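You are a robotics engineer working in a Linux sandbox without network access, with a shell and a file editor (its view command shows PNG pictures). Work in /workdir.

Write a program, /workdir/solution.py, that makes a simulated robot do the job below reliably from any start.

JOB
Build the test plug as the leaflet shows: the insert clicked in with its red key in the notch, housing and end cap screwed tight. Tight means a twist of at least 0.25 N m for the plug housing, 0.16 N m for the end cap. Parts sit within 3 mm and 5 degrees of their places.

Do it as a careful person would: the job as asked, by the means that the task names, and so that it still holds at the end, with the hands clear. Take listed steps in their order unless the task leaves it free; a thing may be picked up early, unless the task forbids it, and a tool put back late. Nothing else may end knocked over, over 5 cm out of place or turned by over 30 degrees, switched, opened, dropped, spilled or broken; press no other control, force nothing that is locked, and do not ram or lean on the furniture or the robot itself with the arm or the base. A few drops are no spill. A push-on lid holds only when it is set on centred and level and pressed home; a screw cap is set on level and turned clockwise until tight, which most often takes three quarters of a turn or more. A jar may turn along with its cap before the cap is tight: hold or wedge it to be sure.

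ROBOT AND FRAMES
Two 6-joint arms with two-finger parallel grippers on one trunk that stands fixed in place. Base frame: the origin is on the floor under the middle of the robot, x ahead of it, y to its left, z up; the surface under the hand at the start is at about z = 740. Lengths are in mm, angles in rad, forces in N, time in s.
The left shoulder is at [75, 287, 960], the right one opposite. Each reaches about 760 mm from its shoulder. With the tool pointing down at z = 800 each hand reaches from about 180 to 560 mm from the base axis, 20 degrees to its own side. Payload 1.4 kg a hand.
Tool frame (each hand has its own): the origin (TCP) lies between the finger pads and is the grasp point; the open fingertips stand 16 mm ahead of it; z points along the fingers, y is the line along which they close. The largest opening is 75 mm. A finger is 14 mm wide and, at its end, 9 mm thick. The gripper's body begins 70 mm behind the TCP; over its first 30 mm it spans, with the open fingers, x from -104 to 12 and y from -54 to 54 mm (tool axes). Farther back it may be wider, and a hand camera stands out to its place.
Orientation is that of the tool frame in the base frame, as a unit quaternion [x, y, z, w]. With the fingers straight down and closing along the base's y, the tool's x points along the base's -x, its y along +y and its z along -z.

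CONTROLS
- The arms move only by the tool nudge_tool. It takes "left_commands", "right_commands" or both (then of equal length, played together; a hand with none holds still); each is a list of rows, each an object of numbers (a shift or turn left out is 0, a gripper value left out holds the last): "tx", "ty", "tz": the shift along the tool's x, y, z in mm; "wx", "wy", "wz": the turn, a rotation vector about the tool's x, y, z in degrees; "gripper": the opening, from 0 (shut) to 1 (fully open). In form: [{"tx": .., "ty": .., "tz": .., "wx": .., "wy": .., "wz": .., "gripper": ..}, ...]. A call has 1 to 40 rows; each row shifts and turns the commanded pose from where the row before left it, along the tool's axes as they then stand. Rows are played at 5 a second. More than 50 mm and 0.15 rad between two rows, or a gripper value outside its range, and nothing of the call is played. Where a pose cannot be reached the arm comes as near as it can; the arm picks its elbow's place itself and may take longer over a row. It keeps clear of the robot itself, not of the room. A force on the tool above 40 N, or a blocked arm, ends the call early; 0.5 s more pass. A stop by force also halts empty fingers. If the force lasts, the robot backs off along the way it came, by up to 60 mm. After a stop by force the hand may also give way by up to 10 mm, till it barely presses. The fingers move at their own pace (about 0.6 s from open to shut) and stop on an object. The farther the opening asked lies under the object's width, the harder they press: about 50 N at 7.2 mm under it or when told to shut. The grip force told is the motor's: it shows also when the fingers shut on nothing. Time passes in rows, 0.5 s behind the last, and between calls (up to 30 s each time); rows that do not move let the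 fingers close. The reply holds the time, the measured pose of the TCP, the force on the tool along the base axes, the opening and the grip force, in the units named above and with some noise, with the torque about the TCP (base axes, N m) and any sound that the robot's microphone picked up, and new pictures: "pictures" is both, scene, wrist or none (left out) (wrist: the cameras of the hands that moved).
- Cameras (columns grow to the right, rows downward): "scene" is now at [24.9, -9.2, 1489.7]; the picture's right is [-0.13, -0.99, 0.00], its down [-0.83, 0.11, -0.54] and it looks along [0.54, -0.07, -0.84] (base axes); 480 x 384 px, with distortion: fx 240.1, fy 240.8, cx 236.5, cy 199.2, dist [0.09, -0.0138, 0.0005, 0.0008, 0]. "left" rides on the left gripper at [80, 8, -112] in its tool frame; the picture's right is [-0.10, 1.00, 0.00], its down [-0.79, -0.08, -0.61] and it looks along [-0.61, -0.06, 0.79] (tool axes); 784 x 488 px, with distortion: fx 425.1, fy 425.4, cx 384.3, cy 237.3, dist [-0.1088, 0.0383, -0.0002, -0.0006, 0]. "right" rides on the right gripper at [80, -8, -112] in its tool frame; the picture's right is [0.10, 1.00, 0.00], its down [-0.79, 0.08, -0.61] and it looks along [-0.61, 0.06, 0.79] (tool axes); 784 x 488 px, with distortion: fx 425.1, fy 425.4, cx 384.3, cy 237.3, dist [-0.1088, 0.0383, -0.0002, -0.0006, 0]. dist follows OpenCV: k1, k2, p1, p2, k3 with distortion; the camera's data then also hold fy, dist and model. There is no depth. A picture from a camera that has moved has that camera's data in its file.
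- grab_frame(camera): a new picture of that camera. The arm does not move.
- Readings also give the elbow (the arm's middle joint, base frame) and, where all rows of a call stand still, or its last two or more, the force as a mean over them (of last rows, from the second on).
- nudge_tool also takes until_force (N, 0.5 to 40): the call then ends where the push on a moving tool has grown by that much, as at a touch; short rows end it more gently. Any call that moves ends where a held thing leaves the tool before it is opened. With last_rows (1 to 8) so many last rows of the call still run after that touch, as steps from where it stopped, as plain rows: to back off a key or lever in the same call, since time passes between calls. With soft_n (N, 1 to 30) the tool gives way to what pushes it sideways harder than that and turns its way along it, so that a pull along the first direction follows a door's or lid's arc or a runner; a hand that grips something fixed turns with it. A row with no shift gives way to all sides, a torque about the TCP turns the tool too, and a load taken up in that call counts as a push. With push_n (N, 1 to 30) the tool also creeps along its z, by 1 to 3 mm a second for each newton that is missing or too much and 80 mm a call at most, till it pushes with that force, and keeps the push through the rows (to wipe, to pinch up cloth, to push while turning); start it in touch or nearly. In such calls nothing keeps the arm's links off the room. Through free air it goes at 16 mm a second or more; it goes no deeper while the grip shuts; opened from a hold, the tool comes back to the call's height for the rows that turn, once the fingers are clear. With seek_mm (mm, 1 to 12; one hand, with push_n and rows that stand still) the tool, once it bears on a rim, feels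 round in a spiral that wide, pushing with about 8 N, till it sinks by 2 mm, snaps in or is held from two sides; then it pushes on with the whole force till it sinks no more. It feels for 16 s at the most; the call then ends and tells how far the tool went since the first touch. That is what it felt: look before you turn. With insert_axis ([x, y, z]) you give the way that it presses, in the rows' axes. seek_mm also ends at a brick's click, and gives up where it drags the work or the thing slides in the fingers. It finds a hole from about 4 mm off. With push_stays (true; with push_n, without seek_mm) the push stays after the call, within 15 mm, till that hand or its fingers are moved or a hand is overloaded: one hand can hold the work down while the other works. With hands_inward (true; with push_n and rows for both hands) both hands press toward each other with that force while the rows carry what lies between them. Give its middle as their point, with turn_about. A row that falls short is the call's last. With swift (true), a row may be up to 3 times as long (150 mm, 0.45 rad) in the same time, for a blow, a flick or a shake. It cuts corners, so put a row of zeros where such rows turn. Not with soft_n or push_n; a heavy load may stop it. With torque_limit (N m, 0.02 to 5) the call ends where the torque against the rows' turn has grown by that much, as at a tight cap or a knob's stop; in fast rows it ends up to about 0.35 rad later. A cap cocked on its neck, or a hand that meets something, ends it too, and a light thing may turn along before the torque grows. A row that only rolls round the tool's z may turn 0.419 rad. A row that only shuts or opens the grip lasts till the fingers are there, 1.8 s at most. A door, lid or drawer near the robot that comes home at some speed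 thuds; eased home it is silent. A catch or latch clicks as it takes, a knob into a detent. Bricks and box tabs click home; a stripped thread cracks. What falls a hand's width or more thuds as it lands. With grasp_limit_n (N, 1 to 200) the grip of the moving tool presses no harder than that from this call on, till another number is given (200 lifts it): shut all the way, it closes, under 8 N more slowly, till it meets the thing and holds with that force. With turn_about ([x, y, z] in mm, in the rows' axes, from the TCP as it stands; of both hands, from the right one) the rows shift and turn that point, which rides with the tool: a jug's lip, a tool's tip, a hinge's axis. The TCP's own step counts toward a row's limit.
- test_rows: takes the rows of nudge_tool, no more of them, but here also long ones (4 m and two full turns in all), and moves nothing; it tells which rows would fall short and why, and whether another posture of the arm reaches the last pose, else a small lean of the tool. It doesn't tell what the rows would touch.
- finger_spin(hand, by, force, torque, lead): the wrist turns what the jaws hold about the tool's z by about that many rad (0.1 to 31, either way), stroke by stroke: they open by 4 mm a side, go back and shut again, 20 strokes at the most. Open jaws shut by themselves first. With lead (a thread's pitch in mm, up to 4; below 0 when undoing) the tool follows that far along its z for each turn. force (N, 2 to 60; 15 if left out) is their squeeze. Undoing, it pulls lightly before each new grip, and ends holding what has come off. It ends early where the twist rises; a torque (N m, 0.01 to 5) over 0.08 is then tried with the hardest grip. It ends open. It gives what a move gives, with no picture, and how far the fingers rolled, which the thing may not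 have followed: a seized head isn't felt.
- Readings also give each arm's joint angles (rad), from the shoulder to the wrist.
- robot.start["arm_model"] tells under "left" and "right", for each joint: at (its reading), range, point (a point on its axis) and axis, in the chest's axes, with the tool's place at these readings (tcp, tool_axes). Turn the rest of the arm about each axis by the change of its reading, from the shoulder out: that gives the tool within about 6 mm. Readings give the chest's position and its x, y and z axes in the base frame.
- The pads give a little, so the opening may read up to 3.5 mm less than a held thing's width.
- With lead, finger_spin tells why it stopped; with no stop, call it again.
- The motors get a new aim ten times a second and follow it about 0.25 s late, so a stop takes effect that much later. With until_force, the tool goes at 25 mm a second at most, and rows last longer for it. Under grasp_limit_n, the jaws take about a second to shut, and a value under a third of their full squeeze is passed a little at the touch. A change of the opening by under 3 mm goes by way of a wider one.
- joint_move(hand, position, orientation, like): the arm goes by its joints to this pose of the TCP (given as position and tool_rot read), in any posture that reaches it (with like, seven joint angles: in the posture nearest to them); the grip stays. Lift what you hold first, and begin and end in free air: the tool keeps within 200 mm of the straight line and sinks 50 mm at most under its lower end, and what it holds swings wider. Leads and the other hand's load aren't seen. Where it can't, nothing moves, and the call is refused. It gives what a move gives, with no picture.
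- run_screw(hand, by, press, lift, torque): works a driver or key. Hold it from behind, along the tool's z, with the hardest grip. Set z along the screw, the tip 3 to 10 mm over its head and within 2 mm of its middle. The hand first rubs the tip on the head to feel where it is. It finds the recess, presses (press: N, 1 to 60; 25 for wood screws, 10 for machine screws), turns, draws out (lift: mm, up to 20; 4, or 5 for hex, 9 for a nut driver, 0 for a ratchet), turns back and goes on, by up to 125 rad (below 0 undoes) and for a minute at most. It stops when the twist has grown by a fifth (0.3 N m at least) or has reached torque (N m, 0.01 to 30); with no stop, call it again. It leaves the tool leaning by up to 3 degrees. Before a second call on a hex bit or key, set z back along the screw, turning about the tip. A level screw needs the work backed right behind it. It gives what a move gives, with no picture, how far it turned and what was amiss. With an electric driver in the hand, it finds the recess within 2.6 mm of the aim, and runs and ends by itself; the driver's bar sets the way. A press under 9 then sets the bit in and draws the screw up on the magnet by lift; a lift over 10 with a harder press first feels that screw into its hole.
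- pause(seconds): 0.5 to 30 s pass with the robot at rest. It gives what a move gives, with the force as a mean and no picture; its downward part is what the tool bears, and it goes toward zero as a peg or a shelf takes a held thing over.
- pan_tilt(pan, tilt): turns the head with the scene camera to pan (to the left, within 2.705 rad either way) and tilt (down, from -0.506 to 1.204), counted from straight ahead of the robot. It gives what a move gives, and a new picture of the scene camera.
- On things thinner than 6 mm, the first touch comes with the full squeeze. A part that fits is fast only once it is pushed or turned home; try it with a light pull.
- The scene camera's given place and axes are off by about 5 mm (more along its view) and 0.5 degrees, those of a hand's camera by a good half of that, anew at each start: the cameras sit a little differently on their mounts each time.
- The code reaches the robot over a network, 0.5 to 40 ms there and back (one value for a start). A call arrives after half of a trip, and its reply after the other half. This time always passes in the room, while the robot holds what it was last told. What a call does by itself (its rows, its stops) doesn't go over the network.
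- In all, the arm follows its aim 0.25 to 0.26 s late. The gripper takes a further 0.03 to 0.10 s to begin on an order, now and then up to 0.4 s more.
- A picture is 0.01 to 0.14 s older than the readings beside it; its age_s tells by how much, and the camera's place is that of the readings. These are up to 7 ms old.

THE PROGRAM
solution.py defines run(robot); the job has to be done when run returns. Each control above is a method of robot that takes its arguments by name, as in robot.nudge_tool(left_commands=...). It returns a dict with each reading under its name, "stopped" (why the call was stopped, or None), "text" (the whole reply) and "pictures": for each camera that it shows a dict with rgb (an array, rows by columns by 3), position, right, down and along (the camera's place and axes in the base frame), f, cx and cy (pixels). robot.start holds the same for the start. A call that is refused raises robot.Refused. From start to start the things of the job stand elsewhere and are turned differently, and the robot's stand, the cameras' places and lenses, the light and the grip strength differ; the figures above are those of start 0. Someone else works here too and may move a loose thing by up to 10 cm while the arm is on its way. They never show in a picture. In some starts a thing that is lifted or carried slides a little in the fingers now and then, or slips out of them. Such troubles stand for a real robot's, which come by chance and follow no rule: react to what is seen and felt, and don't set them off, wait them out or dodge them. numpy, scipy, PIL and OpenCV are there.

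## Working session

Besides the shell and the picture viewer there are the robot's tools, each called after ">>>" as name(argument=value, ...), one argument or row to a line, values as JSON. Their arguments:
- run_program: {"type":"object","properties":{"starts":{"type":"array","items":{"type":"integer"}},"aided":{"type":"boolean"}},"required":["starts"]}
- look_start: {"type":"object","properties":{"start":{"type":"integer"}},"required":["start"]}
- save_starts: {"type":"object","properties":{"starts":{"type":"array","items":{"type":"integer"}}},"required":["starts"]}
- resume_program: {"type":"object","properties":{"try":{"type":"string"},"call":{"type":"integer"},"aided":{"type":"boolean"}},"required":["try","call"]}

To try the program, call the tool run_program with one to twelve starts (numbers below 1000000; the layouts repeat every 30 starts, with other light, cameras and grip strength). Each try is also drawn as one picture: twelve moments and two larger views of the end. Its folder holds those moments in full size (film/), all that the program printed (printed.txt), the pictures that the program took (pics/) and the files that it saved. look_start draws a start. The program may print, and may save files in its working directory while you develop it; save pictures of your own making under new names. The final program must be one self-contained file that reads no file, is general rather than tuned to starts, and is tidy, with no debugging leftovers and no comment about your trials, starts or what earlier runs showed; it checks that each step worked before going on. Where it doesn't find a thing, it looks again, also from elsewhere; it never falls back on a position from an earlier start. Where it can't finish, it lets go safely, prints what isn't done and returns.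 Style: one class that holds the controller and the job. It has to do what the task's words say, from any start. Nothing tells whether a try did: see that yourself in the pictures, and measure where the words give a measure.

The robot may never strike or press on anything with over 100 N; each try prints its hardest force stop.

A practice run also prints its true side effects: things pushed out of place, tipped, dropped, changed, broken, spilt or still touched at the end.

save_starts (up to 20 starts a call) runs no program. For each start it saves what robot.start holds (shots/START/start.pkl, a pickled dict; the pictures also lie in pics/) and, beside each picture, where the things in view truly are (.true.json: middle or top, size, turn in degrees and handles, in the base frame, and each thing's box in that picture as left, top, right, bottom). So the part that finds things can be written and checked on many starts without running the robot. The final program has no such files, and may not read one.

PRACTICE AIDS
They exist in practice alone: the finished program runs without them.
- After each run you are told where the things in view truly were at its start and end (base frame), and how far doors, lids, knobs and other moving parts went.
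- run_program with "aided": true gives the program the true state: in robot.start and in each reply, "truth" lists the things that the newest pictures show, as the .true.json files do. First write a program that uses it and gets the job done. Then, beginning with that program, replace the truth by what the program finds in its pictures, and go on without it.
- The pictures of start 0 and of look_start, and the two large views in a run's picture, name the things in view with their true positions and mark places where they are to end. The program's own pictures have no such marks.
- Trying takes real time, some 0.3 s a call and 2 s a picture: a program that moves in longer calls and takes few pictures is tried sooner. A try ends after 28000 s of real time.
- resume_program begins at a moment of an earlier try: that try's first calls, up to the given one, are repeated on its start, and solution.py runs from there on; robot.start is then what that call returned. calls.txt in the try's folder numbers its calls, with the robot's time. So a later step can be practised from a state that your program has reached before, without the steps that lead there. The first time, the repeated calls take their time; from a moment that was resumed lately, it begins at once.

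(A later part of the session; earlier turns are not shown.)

```bash
cd /workdir; for d in runs/068_*; do echo -n "$(basename $d):[$(cat $d/printed.txt)] "; done; echo; sed -n 1,330p solution.py
```

```text
068_start348:[] 068_start349:[] 068_start350:[] 068_start351:[] 068_start352:[] 068_start353:[] 068_start354:[] 068_start355:[] 068_start356:[] 068_start357:[] 068_start358:[] 068_start359:[] 
"""Builds the test plug on its fixture: sealing ring, insert, sleeve, housing and end cap, in the leaflet's order.

The head camera finds the fixture and the loose parts roughly. A hand camera then fits their outlines, and measures
each held part against the fixture, so that it is lined up by sight before it is set on.
Lengths are in mm and angles in rad. A pose is a 4 x 4 matrix, in the base frame unless said otherwise.
"""
import itertools
from collections import namedtuple
from types import SimpleNamespace

import cv2
import numpy as np
from scipy.ndimage import gaussian_filter1d
from scipy.optimize import least_squares
from scipy.sparse import csr_matrix
from scipy.sparse.csgraph import dijkstra
from scipy.spatial.transform import Rotation

UP = np.array([0.0, 0.0, 1.0])

# Colour mixes (of red, green, blue) that are higher inside an edge than outside it.
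ANY = (0.0, 0.0, 0.0)
BRIGHT = (0.33, 0.34, 0.33)
DARK = (-0.33, -0.34, -0.33)
BLUE = (-1.0, 0.0, 1.0)
NOT_BLUE = (1.0, 0.0, -1.0)
ORANGE = (1.0, 0.0, -1.0)
GREEN = (-0.7, 1.4, -0.7)
RED = (1.0, -1.0, 0.0)


def frame(position=(0, 0, 0), rotvec=(0, 0, 0)):
    """A pose as a 4 x 4 matrix; arrays of positions or turns give an array of poses."""
    position, rotvec = np.broadcast_arrays(np.asarray(position, float), np.asarray(rotvec, float))
    pose = np.zeros(position.shape[:-1] + (4, 4))
    pose[..., :3, :3] = Rotation.from_rotvec(np.array(rotvec).reshape(-1, 3)).as_matrix().reshape(pose[..., :3, :3].shape)
    pose[..., :3, 3], pose[..., 3, 3] = position, 1
    return pose


def frame_of_axes(position, axes):
    return frame(position, Rotation.from_matrix(np.array(axes, float).T).as_rotvec())


def inverse(pose):
    out = np.array(pose)
    out[..., :3, :3] = np.swapaxes(pose[..., :3, :3], -1, -2)
    out[..., :3, 3:] = -out[..., :3, :3] @ pose[..., :3, 3:]
    return out


def apply(pose, points):
    points = np.asarray(points, float) @ np.swapaxes(pose[..., :3, :3], -1, -2)
    return points + (pose[:3, 3] if pose.ndim == 2 else pose[..., None, :3, 3])


def turn_of(pose):
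    return Rotation.from_matrix(pose[..., :3, :3].reshape(-1, 3, 3)).as_rotvec().reshape(pose.shape[:-2] + (3,))


def gap_between(start, end):
    """Shift and turn, along the base axes, from one pose to another."""
    return np.concatenate([end[..., :3, 3] - start[..., :3, 3], turn_of(end @ inverse(start))], axis=-1)


def unit(vectors):
    vectors = np.asarray(vectors, float)
    return vectors / np.maximum(np.linalg.norm(vectors, axis=-1, keepdims=True), 1e-9)


def make_view(picture):
    """A picture with its colour cast and brightness evened out, and its camera's data."""
    rgb = picture["rgb"].astype(np.float32)
    sample = rgb[::4, ::4].reshape(-1, 3)
    level = sample.mean(axis=1)
    white = np.median(sample[(level >= np.percentile(level, 60)) & (level <= np.percentile(level, 90))], axis=0)
    pose = frame_of_axes(picture["position"], [picture[axis] for axis in ("right", "down", "along")])
    return SimpleNamespace(rgb=rgb * (200.0 / np.maximum(white, 20.0)).astype(np.float32), pose=pose,
                           focal=np.array([picture["f"], picture.get("fy", picture["f"])]),
                           centre=np.array([picture["cx"], picture["cy"]]),
                           dist=np.array(picture.get("dist", np.zeros(5)), float),
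                           hidden=np.zeros(rgb.shape[:2], np.uint8))


def project(view, points):
    """Pixels of points that are given in the camera's axes."""
    depth = np.maximum(points[..., 2], 1.0)
    x, y = np.clip(points[..., 0] / depth, -1.5, 1.5), np.clip(points[..., 1] / depth, -1.5, 1.5)
    k1, k2, p1, p2, k3 = view.dist
    r = x * x + y * y
    gain = 1 + r * (k1 + r * (k2 + r * k3))
    bent = np.stack([x * gain + 2 * p1 * x * y + p2 * (r + 2 * x * x),
                     y * gain + p1 * (r + 2 * y * y) + 2 * p2 * x * y], axis=-1)
    return bent * view.focal + view.centre


def sample(image, pixels, border=0, order=cv2.INTER_LINEAR):
    flat = pixels.reshape(-1, 2).astype(np.float32)
    pad = -len(flat) % 1024
    grid = np.pad(flat, ((0, pad), (0, 0))).reshape(-1, 1024, 2)
    out = cv2.remap(image, grid, None, order, borderMode=cv2.BORDER_CONSTANT, borderValue=(border,) * 4)
    return out.reshape((-1,) + image.shape[2:])[:len(flat)].reshape(pixels.shape[:-1] + image.shape[2:])


# An outline is an array with one row for each edge point:
# place (3), direction along the edge (3), direction out of it (3), colour mix (3), weight (1).

def edge_rows(points, along, outward, colour, weight):
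    rows = np.empty((len(points), 13))
    rows[:, 0:3], rows[:, 3:6], rows[:, 6:9], rows[:, 9:12], rows[:, 12] = points, along, outward, colour, weight
    return rows


def line_edge(start, end, outward, colour, weight=1.0, spacing=2.5):
    start, end = np.array(start, float), np.array(end, float)
    count = max(2, int(np.linalg.norm(end - start) / spacing))
    share = (np.arange(count)[:, None] + 0.5) / count
    return edge_rows(start + share * (end - start), unit(end - start), outward, colour, weight)


def box_edge(x0, x1, y0, y1, z, colour, weight=1.0, trim=1.5):
    return np.vstack([line_edge((x0, y0 + trim, z), (x0, y1 - trim, z), (-1, 0, 0), colour, weight),
                      line_edge((x1, y0 + trim, z), (x1, y1 - trim, z), (1, 0, 0), colour, weight),
                      line_edge((x0 + trim, y0, z), (x1 - trim, y0, z), (0, -1, 0), colour, weight),
                      line_edge((x0 + trim, y1, z), (x1 - trim, y1, z), (0, 1, 0), colour, weight)])


def circle_edge(radius, z, colour, weight=1.0, count=40, centre=(0, 0)):
    angle = (np.arange(count) + 0.5) * 2 * np.pi / count
    out = np.stack([np.cos(angle), np.sin(angle), 0 * angle], axis=1)
    return edge_rows(out * radius + (*centre, z), np.cross(UP, out), out, colour, weight)


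def flank_edge(eye, low, high, colour, weight=1.0):
    """The two sides of a cone between (radius, z) pairs, as seen from the eye."""
    slope = (high[0] - low[0]) / (high[1] - low[1])
    cosine = (low[0] + slope * (eye[2] - low[1])) / max(np.hypot(eye[0], eye[1]), 1e-6)
    if abs(cosine) > 0.95:
        return np.empty((0, 13))
    sides = []
    for sign in (-1, 1):
        angle = np.arctan2(eye[1], eye[0]) + sign * np.arccos(cosine)
        out = np.array([np.cos(angle), np.sin(angle), 0.0])
        sides.append(line_edge(out * low[0] + low[1] * UP, out * high[0] + high[1] * UP, out, colour, weight, 2.0))
    return np.vstack(sides)


def facing(rows, eye):
    """Above 0 where the edge's outer side is turned toward the eye."""
    return np.sum(rows[:, 6:9] * unit((eye - rows[:, :3]) * (1, 1, 0)), axis=1)


def in_sight(rows, eye, solid):
    """The rows that the thing itself does not cover."""
    steps = np.cumsum(np.linspace(0.8, 3.5, 36))[:, None, None]
    return rows[~solid(rows[:, :3] + steps * unit(eye - rows[:, :3])).any(axis=0)]


def pixels_of(view, points):
    return project(view, apply(inverse(view.pose), points))


def eye_of(view, pose):
    """The camera's place in a thing's frame."""
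    return apply(inverse(pose), view.pose[:3, 3])


def on_picture(view, pose, rows):
    """Pixels and outward normals of outline rows, for a thing at this pose."""
    pixels, ahead, outside = (pixels_of(view, apply(pose, rows[:, :3] + 0.1 * step))
                              for step in (0, rows[:, 3:6], rows[:, 6:9]))
    normal = unit(ahead - pixels)[:, ::-1] * (1, -1)
    return pixels, normal * np.where(np.sum(normal * (outside - pixels), axis=1) < 0, -1, 1)[:, None]


def contrast(slope, colours):
    """How much a change of colour along the outward normal looks like the edge that is sought."""
    signed = -np.sum(slope * colours, axis=-1)
    plain = np.sqrt(np.mean(slope ** 2, axis=-1))
    return np.where(np.any(colours != 0, axis=-1), np.maximum(signed, 0), plain)


Scan = namedtuple("Scan", "strength offsets covered jacobian weight")


def scan_edges(view, pose, rows, centre, reach):
    """Scans the picture across an outline, in half pixels.

    For each row and offset: the strength of the edge that lies there, its exact offset, and whether the place is covered.
    The jacobian tells how the rows move in the picture as the thing shifts, and turns about a centre.
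    """
    pixels, normals = on_picture(view, pose, rows)
    offsets = np.arange(-2 * np.ceil(reach) - 5, 2 * np.ceil(reach) + 5.1) / 2
    across = pixels[:, None] + offsets[None, :, None] * normals[:, None]
    along = normals[:, None, ::-1] * (1, -1)
    profile = sum(sample(view.rgb, across + step * along, order=cv2.INTER_CUBIC) for step in (-1.5, 0, 1.5)) / 3
    sharp = np.sqrt(np.mean(gaussian_filter1d(profile, 1.3, axis=1, order=1) ** 2, axis=-1))
    strength = np.minimum(2 * sharp, contrast(5 * gaussian_filter1d(profile, 2.5, axis=1, order=1), rows[:, None, 9:12]))
    strength[:, :4] = strength[:, -4:] = 0
    covered = cv2.dilate(sample(view.hidden, across, 1, cv2.INTER_NEAREST), np.ones((1, 7), np.uint8)) > 0
    before, after = np.roll(sharp, 1, 1), np.roll(sharp, -1, 1)
    shift = np.clip(0.5 * (before - after) / np.minimum(before - 2 * sharp + after, -1e-6), -0.5, 0.5)
    points = apply(pose, rows[:, :3])
    moves = [np.broadcast_to(axis, points.shape) for axis in np.eye(3)]
    moves += [np.cross(axis, points - centre) for axis in np.eye(3)]
    jacobian = np.sum((pixels_of(view, points + 1e-4 * np.array(moves)) - pixels) * normals, axis=-1).T / 1e-4
    crests = (sharp >= before) & (sharp > after) & ~covered
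    return Scan(strength * crests, offsets + shift / 2, covered, jacobian, rows[:, 12])


def turned_shape(profile, colour):
    """A turned part. Its profile goes round the section, outside upward: (radius, z, crease colour, weight)."""
    corners = np.array([row[:2] for row in profile], float)
    section = np.zeros((400, 160), np.uint8)
    cv2.fillPoly(section, [np.round((corners + (1, 1)) * 64).astype(np.int32)], 1, shift=4)
    section = cv2.erode(section, np.ones((3, 3), np.uint8)) > 0

    def solid(points):
        column = np.clip(4 * np.hypot(points[..., 0], points[..., 1]) + 4.5, 0, 159).astype(int)
        return section[np.clip(4 * points[..., 2] + 4.5, 0, 399).astype(int), column]

    return SimpleNamespace(profile=profile, corners=corners, colour=colour, solid=solid,
                           radius=corners[:, 0].max(), height=corners[:, 1].max())


def turned_rows(shape, eye):
    """All circles and flanks of a turned part, with the direction in which each points out of the material."""
    rows, bisectors = [], []
    sides = np.roll(shape.corners, -1, axis=0) - shape.corners
    normals = unit(sides[:, ::-1] * (1, -1))
    for i, (radius, z, colour, weight) in enumerate(shape.profile):
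        if weight > 0:
            rows.append(circle_edge(radius, z, colour, weight))
            bisector = unit(normals[i] + normals[i - 1])
            bisectors.append(rows[-1][:, 6:9] * bisector[0] + UP * bisector[1])
        if radius > 0 and sides[i, 1] > 3:
            rows.append(flank_edge(eye, shape.corners[i], shape.corners[i] + sides[i], ANY))
            bisectors.append(rows[-1][:, 6:9])
    return np.vstack(rows), np.vstack(bisectors)


def turned_outline(shape, eye):
    rows, bisectors = turned_rows(shape, eye)
    toward = unit(eye - rows[:, :3])
    steps = np.cumsum(np.linspace(0.6, 3.0, 36))[:, None, None]
    seen = ~shape.solid(rows[:, :3] + steps * toward).any(axis=0)
    free = ~shape.solid(rows[:, :3] + 0.5 * bisectors - steps * toward).any(axis=0)
    rows[free, 6:9], rows[free, 9:12], rows[free, 12] = bisectors[free], shape.colour, 1.3
    return rows[seen]


def slopes(view, blur):
    smooth = cv2.GaussianBlur(view.rgb, (0, 0), blur)
    clear = (cv2.dilate(view.hidden, np.ones((5, 5), np.uint8)) == 0)[..., None] * np.float32(blur / 8)
    return cv2.Sobel(smooth, -1, 1, 0) * clear, cv2.Sobel(smooth, -1, 0, 1) * clear


def match_shifts(view, pose, rows, shifts, gradient):
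    """How well the outline matches the picture when the thing is moved by each of the shifts."""
    _, normals = on_picture(view, pose, rows)
    pixels = pixels_of(view, apply(pose, rows[:, :3]) + shifts[:, None])
    right, down = (sample(image, pixels) for image in gradient)
    nx, ny = (normals[:, i, None].astype(np.float32) for i in (0, 1))
    colours = rows[:, 9:12].astype(np.float32)
    strength = np.maximum(contrast(right * nx + down * ny, colours)
                          - np.sqrt(np.mean((down * nx - right * ny) ** 2, axis=-1)), 0)
    return strength / (strength + 5) @ rows[:, 12] / rows[:, 12].sum()


def peaks(ratings, places, count, apart):
    """The indices of the best ratings whose places lie apart."""
    found, ratings = [], ratings.copy()
    for _ in range(count):
        found.append(ratings.argmax())
        ratings[np.linalg.norm(places - places[found[-1]], axis=1) < apart] = -np.inf
    return sorted(set(found), key=found.index)


def boldest_step(scan, gap, stiffness, reach):
    """Tries a swarm of steps, and returns the one that lays most of the outline on edges."""
    random, jacobian, bins = np.random.default_rng(0), np.float32(scan.jacobian), scan.offsets.shape[1]
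    found = np.float32(np.where(scan.covered, 0.4, scan.strength / (scan.strength + 4)) * scan.weight[:, None])
    motion = jacobian.T @ (jacobian * scan.weight[:, None]) / scan.weight.sum()
    steps, first = np.zeros((1, 6)), np.arange(len(found)) * bins
    for count, spread, width in ((10000, 0.25 * reach, 1.5), (40, 0.6, 1.2), (40, 0.4, 1.0), (40, 0.25, 0.9)):
        gain = np.max([np.roll(found, shift, axis=1) * np.float32(np.exp(-0.125 * (shift / width) ** 2))
                       for shift in range(-6, 7)], axis=0)
        scatter = np.linalg.cholesky(np.linalg.inv(motion / spread ** 2 + np.diag(stiffness)))
        steps = steps[:, None] + (random.normal(size=(len(steps), count, 6)) * (np.arange(count) > 0)[:, None]) @ scatter.T
        index = np.clip(np.float32(2 * steps) @ jacobian.T + np.float32(bins / 2), 0, bins - 1).astype(np.int32)
        merit = 0.4 * gain.take(index + first).sum(axis=-1) - 0.5 * (steps - gap) ** 2 @ stiffness
        best = np.argsort(-merit[0])[:48] if len(steps) == 1 else np.arange(len(steps)) * count + merit.argmax(axis=1)
        steps, merit = steps.reshape(-1, 6)[best], merit.ravel()[best]
    return steps[merit.argmax()]


def nearest_step(scan, gap, stiffness, reach):
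    """The step that lays the outline on the nearest edges, how much of it then lies on them, and how much is in view."""
    merit = scan.strength / (scan.strength + 8) * np.exp(-0.5 * (scan.offsets / (0.7 * reach)) ** 2)
    best = np.arange(len(merit)), merit.argmax(axis=1)
    offset, strength, jacobian = scan.offsets[best], scan.strength[best], scan.jacobian
    shown, step = scan.weight * ~scan.covered[:, merit.shape[1] // 2], np.zeros(6)
    for _ in range(3):
        weight = (shown * strength / (strength + 5) / max(0.7, 0.4 * reach) ** 2
                  / (1 + ((offset - jacobian @ step) / (0.4 * reach)) ** 2) ** 2)
        step = np.linalg.solve(jacobian.T @ (jacobian * weight[:, None]) + np.diag(stiffness),
                               jacobian.T @ (weight * offset) + stiffness * gap)
    found = strength / (strength + 2) * np.exp(-0.5 * ((offset - jacobian @ step) / 0.9) ** 2)
    return step, shown @ found / max(shown.sum(), 1e-6), shown.sum() / scan.weight.sum()


def fit(views, outline, pose, prior, sigma, height=0, reaches=(10, 5, 2, 1.5, 1.5)):
    """Moves a thing's pose till its outline lies on the edges in one or more pictures.

    sigma tells how far the point at a height on its axis may shift, and the thing turn, from prior (base axes).
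    The result holds the pose, the share of the outline that was found (score), the share that was in view, and a merit
    that also counts how far the pose is from prior.
    """
    pivot, stiffness = frame(height * UP), 1 / np.array(sigma, float) ** 2
    for reach in reaches:
        centre = apply(pose, height * UP)
        scans = [scan_edges(view, pose, outline(eye_of(view, pose)), centre, reach) for view in views]
        scan = Scan(*map(np.concatenate, zip(*scans)))
        gap = gap_between(pose @ pivot, prior @ pivot)
        if reach > 4:
            step = boldest_step(scan, gap, stiffness, reach)
        else:
            step, score, seen = nearest_step(scan, gap, stiffness, reach)
        pose = frame(centre + step[:3], step[3:]) @ frame(-centre) @ pose
    merit = score * min(1, 0.5 + seen) - 0.01 * gap ** 2 @ stiffness
```

>>> run_program(
  starts=[360,361,362,363,364,365,366,367,368,369,370,371],
)

```text
start 360: the program ran to its end; ended at 869 s after 309 calls; force stops 0; side effects: none; picture: runs/069_start360/film.png
truly, at the start (base frame, mm): sealing ring middle [604.0, -39.0, 757.0], turned -133.0 degrees; spacer sleeve middle [419.0, -38.0, 751.0], turned 118.0 degrees; contact insert middle [634.0, 113.0, 765.0], turned 165.0 degrees; plug housing middle [380.0, -144.0, 771.0], turned 150.0 degrees; end cap middle [421.0, -227.0, 750.0], turned 65.0 degrees; peg board middle [604.0, -39.0, 747.0], turned -133.0 degrees; leaflet middle [722.0, -181.0, 873.0], turned -129.0 degrees
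truly, at the end (base frame, mm): sealing ring middle [494.0, 71.0, 804.0], turned 150.0 degrees; plug housing middle [495.0, 71.0, 837.0], turned -177.0 degrees; end cap middle [495.0, 71.0, 866.0], turned 138.0 degrees; terminal block middle [393.0, -614.0, 753.0], turned -140.0 degrees; bench bin middle [424.0, -650.0, 782.0], turned -135.0 degrees; terminal block middle [456.0, -687.0, 753.0], turned -130.0 degrees

start 361: the program ran to its end; ended at 808 s after 267 calls; force stops 0; side effects: none; picture: runs/069_start361/film.png
truly, at the start (base frame, mm): sealing ring middle [422.0, -170.0, 757.0], turned -137.0 degrees; spacer sleeve middle [245.0, -207.0, 751.0], turned -64.0 degrees; contact insert middle [398.0, 104.0, 765.0], turned -14.0 degrees; plug housing middle [493.0, -42.0, 776.0], turned -113.0 degrees; end cap middle [337.0, -300.0, 755.0], turned -128.0 degrees; leaflet middle [500.0, -370.0, 873.0], turned -138.0 degrees; peg board middle [422.0, -170.0, 747.0], turned -137.0 degrees
truly, at the end (base frame, mm): spacer sleeve middle [319.0, -35.0, 841.0], turned -165.0 degrees; plug housing middle [318.0, -35.0, 837.0], turned 135.0 degrees; end cap middle [318.0, -35.0, 866.0], turned 124.0 degrees; terminal block middle [216.0, -721.0, 753.0], turned -140.0 degrees; bench bin middle [247.0, -757.0, 782.0], turned -135.0 degrees; leaflet middle [500.0, -370.0, 873.0], turned -138.0 degrees; terminal block middle [279.0, -793.0, 753.0], turned -130.0 degrees

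start 362: the program ran to its end; ended at 740 s after 271 calls; force stops 0; side effects: none; picture: runs/069_start362/film.png
truly, at the start (base frame, mm): sealing ring middle [523.0, 170.0, 757.0], turned -45.0 degrees; spacer sleeve middle [486.0, 21.0, 751.0], turned -19.0 degrees; contact insert middle [689.0, -73.0, 765.0], turned -172.0 degrees; plug housing middle [412.0, 332.0, 771.0], turned -51.0 degrees; end cap middle [315.0, 101.0, 750.0], turned 65.0 degrees; peg board middle [523.0, 170.0, 747.0], turned -45.0 degrees
truly, at the end (base frame, mm): sealing ring middle [425.0, 71.0, 804.0], turned -178.0 degrees; plug housing middle [424.0, 71.0, 837.0], turned -122.0 degrees; end cap middle [424.0, 71.0, 866.0], turned 46.0 degrees

start 363: the program ran to its end; ended at 805 s after 254 calls; force stops 0; side effects: none; picture: runs/069_start363/film.png
truly, at the start (base frame, mm): sealing ring middle [466.0, -116.0, 757.0], turned -131.0 degrees; spacer sleeve middle [285.0, -68.0, 751.0], turned -63.0 degrees; contact insert middle [501.0, -46.0, 771.0], turned 85.0 degrees; plug housing middle [508.0, 21.0, 774.0], turned -126.0 degrees; end cap middle [375.0, -260.0, 754.0], turned 100.0 degrees; peg board middle [466.0, -116.0, 747.0], turned -131.0 degrees; leaflet middle [658.0, -241.0, 873.0], turned -132.0 degrees
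truly, at the end (base frame, mm): sealing ring middle [354.0, 0.0, 804.0], turned 5.0 degrees; spacer sleeve middle [354.0, 0.0, 841.0], turned -172.0 degrees; plug housing middle [354.0, 0.0, 837.0], turned 43.0 degrees; end cap middle [354.0, 0.0, 866.0], turned 36.0 degrees; terminal block middle [251.0, -685.0, 753.0], turned -140.0 degrees; bench bin middle [283.0, -721.0, 782.0], turned -135.0 degrees; terminal block middle [315.0, -757.0, 753.0], turned -130.0 degrees

start 364: the program ran to its end; ended at 762 s after 245 calls; force stops 0; side effects: none; picture: runs/069_start364/film.png
truly, at the start (base frame, mm): sealing ring middle [417.0, -134.0, 757.0], turned -135.0 degrees; spacer sleeve middle [230.0, -269.0, 751.0], turned 107.0 degrees; contact insert middle [508.0, -74.0, 771.0], turned -124.0 degrees; plug housing middle [514.0, 127.0, 771.0], turned -123.0 degrees; end cap middle [256.0, -138.0, 750.0], turned 90.0 degrees; peg board middle [417.0, -134.0, 747.0], turned -135.0 degrees; leaflet middle [640.0, -201.0, 873.0], turned -140.0 degrees
truly, at the end (base frame, mm): spacer sleeve middle [319.0, -35.0, 841.0], turned 31.0 degrees; plug housing middle [318.0, -35.0, 837.0], turned 136.0 degrees; end cap middle [318.0, -35.0, 866.0], turned -138.0 degrees; terminal block middle [216.0, -721.0, 753.0], turned -140.0 degrees; bench bin middle [247.0, -757.0, 782.0], turned -135.0 degrees; terminal block middle [279.0, -793.0, 753.0], turned -130.0 degrees

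start 365: the program ran to its end; ended at 791 s after 268 calls; force stops 0; side effects: none; picture: runs/069_start365/film.png
truly, at the start (base frame, mm): sealing ring middle [523.0, -170.0, 757.0], turned -135.0 degrees; spacer sleeve middle [595.0, -141.0, 757.0], turned 97.0 degrees; contact insert middle [520.0, 1.0, 765.0], turned 0.0 degrees; plug housing middle [325.0, -159.0, 771.0], turned -175.0 degrees; end cap middle [462.0, -324.0, 750.0], turned -8.0 degrees; peg board middle [523.0, -170.0, 747.0], turned -135.0 degrees
truly, at the end (base frame, mm): sealing ring middle [425.0, -71.0, 804.0], turned -1.0 degrees; plug housing middle [424.0, -71.0, 837.0], turned 143.0 degrees; end cap middle [424.0, -71.0, 866.0], turned -130.0 degrees; terminal block middle [322.0, -756.0, 753.0], turned -140.0 degrees; bench bin middle [354.0, -792.0, 782.0], turned -135.0 degrees

start 366: the program ran to its end; ended at 800 s after 274 calls; force stops 0; side effects: none; picture: runs/069_start366/film.png
truly, at the start (base frame, mm): sealing ring middle [523.0, -99.0, 757.0], turned -135.0 degrees; spacer sleeve middle [309.0, -125.0, 751.0], turned 2.0 degrees; contact insert middle [622.0, 151.0, 765.0], turned 102.0 degrees; plug housing middle [518.0, 97.0, 771.0], turned 45.0 degrees; end cap middle [273.0, -199.0, 750.0], turned -71.0 degrees; peg board middle [523.0, -99.0, 747.0], turned -135.0 degrees
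truly, at the end (base frame, mm): plug housing middle [424.0, 0.0, 837.0], turned -161.0 degrees; end cap middle [424.0, 0.0, 866.0], turned -16.0 degrees; terminal block middle [322.0, -685.0, 753.0], turned -140.0 degrees; bench bin middle [354.0, -721.0, 782.0], turned -135.0 degrees; terminal block middle [386.0, -757.0, 753.0], turned -130.0 degrees

start 367: the program ran to its end; ended at 754 s after 269 calls; force stops 0; side effects: none; picture: runs/069_start367/film.png
truly, at the start (base frame, mm): sealing ring middle [523.0, -28.0, 757.0], turned -135.0 degrees; spacer sleeve middle [720.0, 178.0, 751.0], turned 145.0 degrees; contact insert middle [562.0, -95.0, 765.0], turned -128.0 degrees; plug housing middle [397.0, -46.0, 771.0], turned -176.0 degrees; end cap middle [508.0, -142.0, 750.0], turned -37.0 degrees; peg board middle [523.0, -28.0, 747.0], turned -135.0 degrees; leaflet middle [687.0, -172.0, 873.0], turned -139.0 degrees
truly, at the end (base frame, mm): sealing ring middle [424.0, 70.0, 804.0], turned -163.0 degrees; plug housing middle [424.0, 71.0, 837.0], turned -52.0 degrees; end cap middle [424.0, 71.0, 866.0], turned 124.0 degrees; terminal block middle [322.0, -614.0, 753.0], turned -140.0 degrees; bench bin middle [354.0, -650.0, 782.0], turned -135.0 degrees; terminal block middle [386.0, -687.0, 753.0], turned -130.0 degrees

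start 368: the program ran to its end; ended at 936 s after 326 calls; force stops 0; side effects: none; picture: runs/069_start368/film.png
truly, at the start (base frame, mm): sealing ring middle [428.0, -91.0, 757.0], turned -140.0 degrees; spacer sleeve middle [385.0, -184.0, 755.0], turned 92.0 degrees; contact insert middle [292.0, -123.0, 753.0], turned 39.0 degrees; plug housing middle [432.0, -226.0, 771.0], turned 32.0 degrees; end cap middle [571.0, 160.0, 750.0], turned -166.0 degrees; peg board middle [428.0, -91.0, 747.0], turned -140.0 degrees; leaflet middle [645.0, -236.0, 873.0], turned -133.0 degrees
truly, at the end (base frame, mm): sealing ring middle [424.0, 71.0, 804.0], turned 8.0 degrees; plug housing middle [424.0, 71.0, 837.0], turned -97.0 degrees; end cap middle [424.0, 71.0, 866.0], turned -166.0 degrees; terminal block middle [322.0, -614.0, 753.0], turned -140.0 degrees; bench bin middle [354.0, -651.0, 782.0], turned -135.0 degrees; terminal block middle [385.0, -687.0, 753.0], turned -130.0 degrees

start 369: the program ran to its end; ended at 735 s after 267 calls; force stops 0; side effects: none; picture: runs/069_start369/film.png
truly, at the start (base frame, mm): sealing ring middle [523.0, -281.0, 757.0], turned -140.0 degrees; spacer sleeve middle [498.0, -334.0, 757.0], turned 106.0 degrees; contact insert middle [364.0, -414.0, 752.0], turned -57.0 degrees; plug housing middle [682.0, -106.0, 771.0], turned -63.0 degrees; end cap middle [449.0, -213.0, 750.0], turned 124.0 degrees; peg board middle [523.0, -281.0, 747.0], turned -140.0 degrees; leaflet middle [641.0, -422.0, 873.0], turned -136.0 degrees
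truly, at the end (base frame, mm): sealing ring middle [425.0, -141.0, 804.0], turned -6.0 degrees; spacer sleeve middle [425.0, -141.0, 841.0], turned 1.0 degrees; contact insert middle [423.0, -140.0, 817.0], turned -138.0 degrees; plug housing middle [424.0, -141.0, 837.0], turned 106.0 degrees; end cap middle [424.0, -141.0, 866.0], turned -101.0 degrees

start 370: the program ran to its end; ended at 861 s after 276 calls; force stops 0; side effects: none; picture: runs/069_start370/film.png
truly, at the start (base frame, mm): sealing ring middle [501.0, -66.0, 757.0], turned -132.0 degrees; spacer sleeve middle [291.0, -120.0, 751.0], turned 32.0 degrees; contact insert middle [514.0, 121.0, 765.0], turned -12.0 degrees; plug housing middle [474.0, -168.0, 775.0], turned -143.0 degrees; end cap middle [627.0, 91.0, 750.0], turned 4.0 degrees; peg board middle [501.0, -66.0, 747.0], turned -132.0 degrees
truly, at the end (base frame, mm): sealing ring middle [389.0, 36.0, 804.0], turned 63.0 degrees; plug housing middle [389.0, 35.0, 837.0], turned -123.0 degrees; end cap middle [389.0, 35.0, 866.0], turned -12.0 degrees; terminal block middle [286.0, -650.0, 753.0], turned -140.0 degrees; bench bin middle [318.0, -686.0, 782.0], turned -135.0 degrees; terminal block middle [350.0, -722.0, 753.0], turned -130.0 degrees

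start 371: the program ran to its end; ended at 787 s after 280 calls; force stops 0; side effects: none; picture: runs/069_start371/film.png
truly, at the start (base frame, mm): sealing ring middle [492.0, -7.0, 757.0], turned -139.0 degrees; spacer sleeve middle [602.0, -33.0, 751.0], turned -54.0 degrees; contact insert middle [552.0, -90.0, 765.0], turned -128.0 degrees; plug housing middle [398.0, -44.0, 777.0], turned -33.0 degrees; end cap middle [353.0, -96.0, 755.0], turned 29.0 degrees; peg board middle [492.0, -7.0, 747.0], turned -139.0 degrees
truly, at the end (base frame, mm): sealing ring middle [460.0, 106.0, 804.0], turned -169.0 degrees; plug housing middle [460.0, 106.0, 837.0], turned -27.0 degrees; end cap middle [460.0, 106.0, 866.0], turned -107.0 degrees; terminal block middle [357.0, -579.0, 753.0], turned -140.0 degrees; bench bin middle [389.0, -615.0, 782.0], turned -135.0 degrees; terminal block middle [421.0, -651.0, 753.0], turned -130.0 degrees
```

```bash
cd /workdir; for d in runs/069_*; do echo -n "$(basename $d):[$(cat $d/printed.txt)] "; done; echo; grep -n "^class \|^def \|    def " solution.py | awk -F'[ (:]+' '{printf "%s:%s ", $1, $3}' ; echo; grep -n -i -E "trial|start [0-9]|run [0-9]|debug|todo|print\(|open\(|pickle|truth|earlier" solution.py; cat dev/mont.py
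```

```text
069_start360:[] 069_start361:[] 069_start362:[] 069_start363:[] 069_start364:[] 069_start365:[] 069_start366:[] 069_start367:[] 069_start368:[] 069_start369:[] 069_start370:[] 069_start371:[] 
32:frame 41:frame_of_axes 45:inverse 52:apply 57:turn_of 61:gap_between 66:unit 71:make_view 85:project 97:sample 108:edge_rows 114:line_edge 121:box_edge 128:circle_edge 134:flank_edge 148:facing 153:in_sight 159:pixels_of 163:eye_of 168:on_picture 176:contrast 186:scan_edges 211:turned_shape 218:solid 226:turned_rows 242:turned_outline 252:slopes 258:match_shifts 270:peaks 279:boldest_step 297:nearest_step 312:fit 334:snap 352:finger_points 356:finger_outline 370:grid_of 374:find_mount 383:hide 390:hide_gripper 415:ring_outline 424:outline_of 428:in_fixture 439:fixture_outline 459:outline_at_fixture 463:solid 467:outline 477:make_arm 488:chain 501:bearing 505:solve 533:share 537:colour_maps 545:values_at 551:mean_at 555:poses_round 561:best_pose 570:rectangle 577:find_board 582:contrast 587:rate 598:find_fixture 607:rate 617:on_sheet 622:find_leaflet 635:find_brink 645:drum 649:middle_of 653:hull_of 660:oddness 676:find_spots 715:hide_scenery 728:find_spin 748:cap_is_reversed 759:lacks_sleeve 767:end_for_end 773:best_of 786:resting_poses 797:greyness 804:recognise 825:plug_drums 830:relief 838:leans_all_round 844:find_fallen 882:pointing 888:raised 892:block 897:clearance 908:hand_balls 919:cheapest_way 959:grasps 969:width_of 973:fingertips 977:fingertips_on 982:upright 988:sits 993:is_plain 998:alike 1005:eased 1014:rows_along 1028:partway 1034:cheapest 1038:PlugBuilder 1041:__init__ 1056:opening 1059:joints 1069:tool 1073:off_axis 1077:listen 1084:check_grip 1097:send 1109:follow 1116:line 1125:glide 1131:swoop 1146:settle 1157:lift 1161:grip 1164:shut 1171:drums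 1176:obstacles 1193:ground 1201:room 1208:travel 1244:travel_to 1250:park 1260:engage 1267:strain 1290:look 1297:look_from_head 1304:find_bench 1319:note_spots 1329:blindness 1335:viewpoints 1345:view_place 1356:built_but 1359:refit 1368:sight_fixture 1372:outline 1397:calibrate 1401:misfit 1418:acquaint 1431:support 1436:places_round 1444:on_rails 1447:note 1454:identify 1470:examine 1495:search 1503:locate 1520:mating_cost 1530:free_spots 1542:plan 1557:detours 1584:pick 1608:release 1612:lowered 1617:put_down 1629:take 1643:make_room 1650:fetch 1667:sight_held 1678:check_sleeve 1686:measure 1697:line_up 1712:set_on 1746:find_notch 1758:click_in 1777:swing 1790:choose_stroke 1804:turn 1808:turned 1821:screw 1845:give_up 1850:view_plug 1853:align 1861:shows_seated 1868:survey 1880:inspect 1890:retrieve 1908:place 1919:install 1933:put_away 1943:recover 1952:leave 1958:attempt 1970:build 1983:run 
1050:        self.todo, self.hand, self.held, self.astray = list(PARTS), HANDS[0], None, None
1390:        if best.share > 0.6 and all(np.abs(joints - earlier).max() > 0.25 for earlier, _ in arm.sightings):
1848:        self.astray, self.todo = name, [other for other in PARTS if other == name or other in self.todo]
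1921:        name = self.todo[0]
1931:        self.todo.remove(name)
1973:            if self.todo and not trouble:
1977:        if self.todo:
1978:            print(f"Not done: {', '.join(self.todo)} ({trouble or 'parts kept coming off'}).")
1979:        if "insert" not in self.todo and not self.clicked:
1980:            print("Not done: the insert's catch has let go again.")
import sys,glob,os
from PIL import Image,ImageDraw
def mont(files,out,cols=2,rot=True,scale=1,crop=None):
    ims=[]
    for f in files:
        im=Image.open(f).convert('RGB')
        if crop: im=im.crop(crop)
        if rot and 'scene' not in f and 'film' not in f: im=im.rotate(180)
        if scale!=1: im=im.resize((int(im.width*scale),int(im.height*scale)),Image.LANCZOS)
        ImageDraw.Draw(im).text((3,3),'/'.join(f.split('/')[-3::2]),fill=(255,255,0))
        ims.append(im)
    w=max(i.width for i in ims);h=max(i.height for i in ims)
    W=Image.new('RGB',(w*min(cols,len(ims)),h*((len(ims)+cols-1)//cols)))
    for i,im in enumerate(ims): W.paste(im,(w*(i%cols),h*(i//cols)))
    W.save(out)
if __name__=='__main__':
    import argparse
    a=argparse.ArgumentParser();a.add_argument('run');a.add_argument('n',nargs='+');a.add_argument('-o',default='a');a.add_argument('-c',type=int,default=2);a.add_argument('-s',type=float,default=1);a.add_argument('--crop');a.add_argument('--raw',action='store_true')
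    a=a.parse_args()
    d=sorted(glob.glob(f'/workdir/runs/{a.run}*'))[-1]
    fs=[]
    for n in a.n:
        if '-' in n:
            lo,hi=map(int,n.split('-'))
            fs+=[f for f in sorted(glob.glob(f'{d}/pics/*.png')) if lo<=int(os.path.basename(f).split('_')[0])<=hi]
        else: fs+=sorted(glob.glob(f'{d}/pics/{int(n):03d}_*.png' if n.isdigit() else f'{d}/pics/{n}*.png'))
    mont(fs,f'/workdir/view/{a.o}.png',a.c,not a.raw,a.s,tuple(map(int,a.crop.split(','))) if a.crop else None)
```

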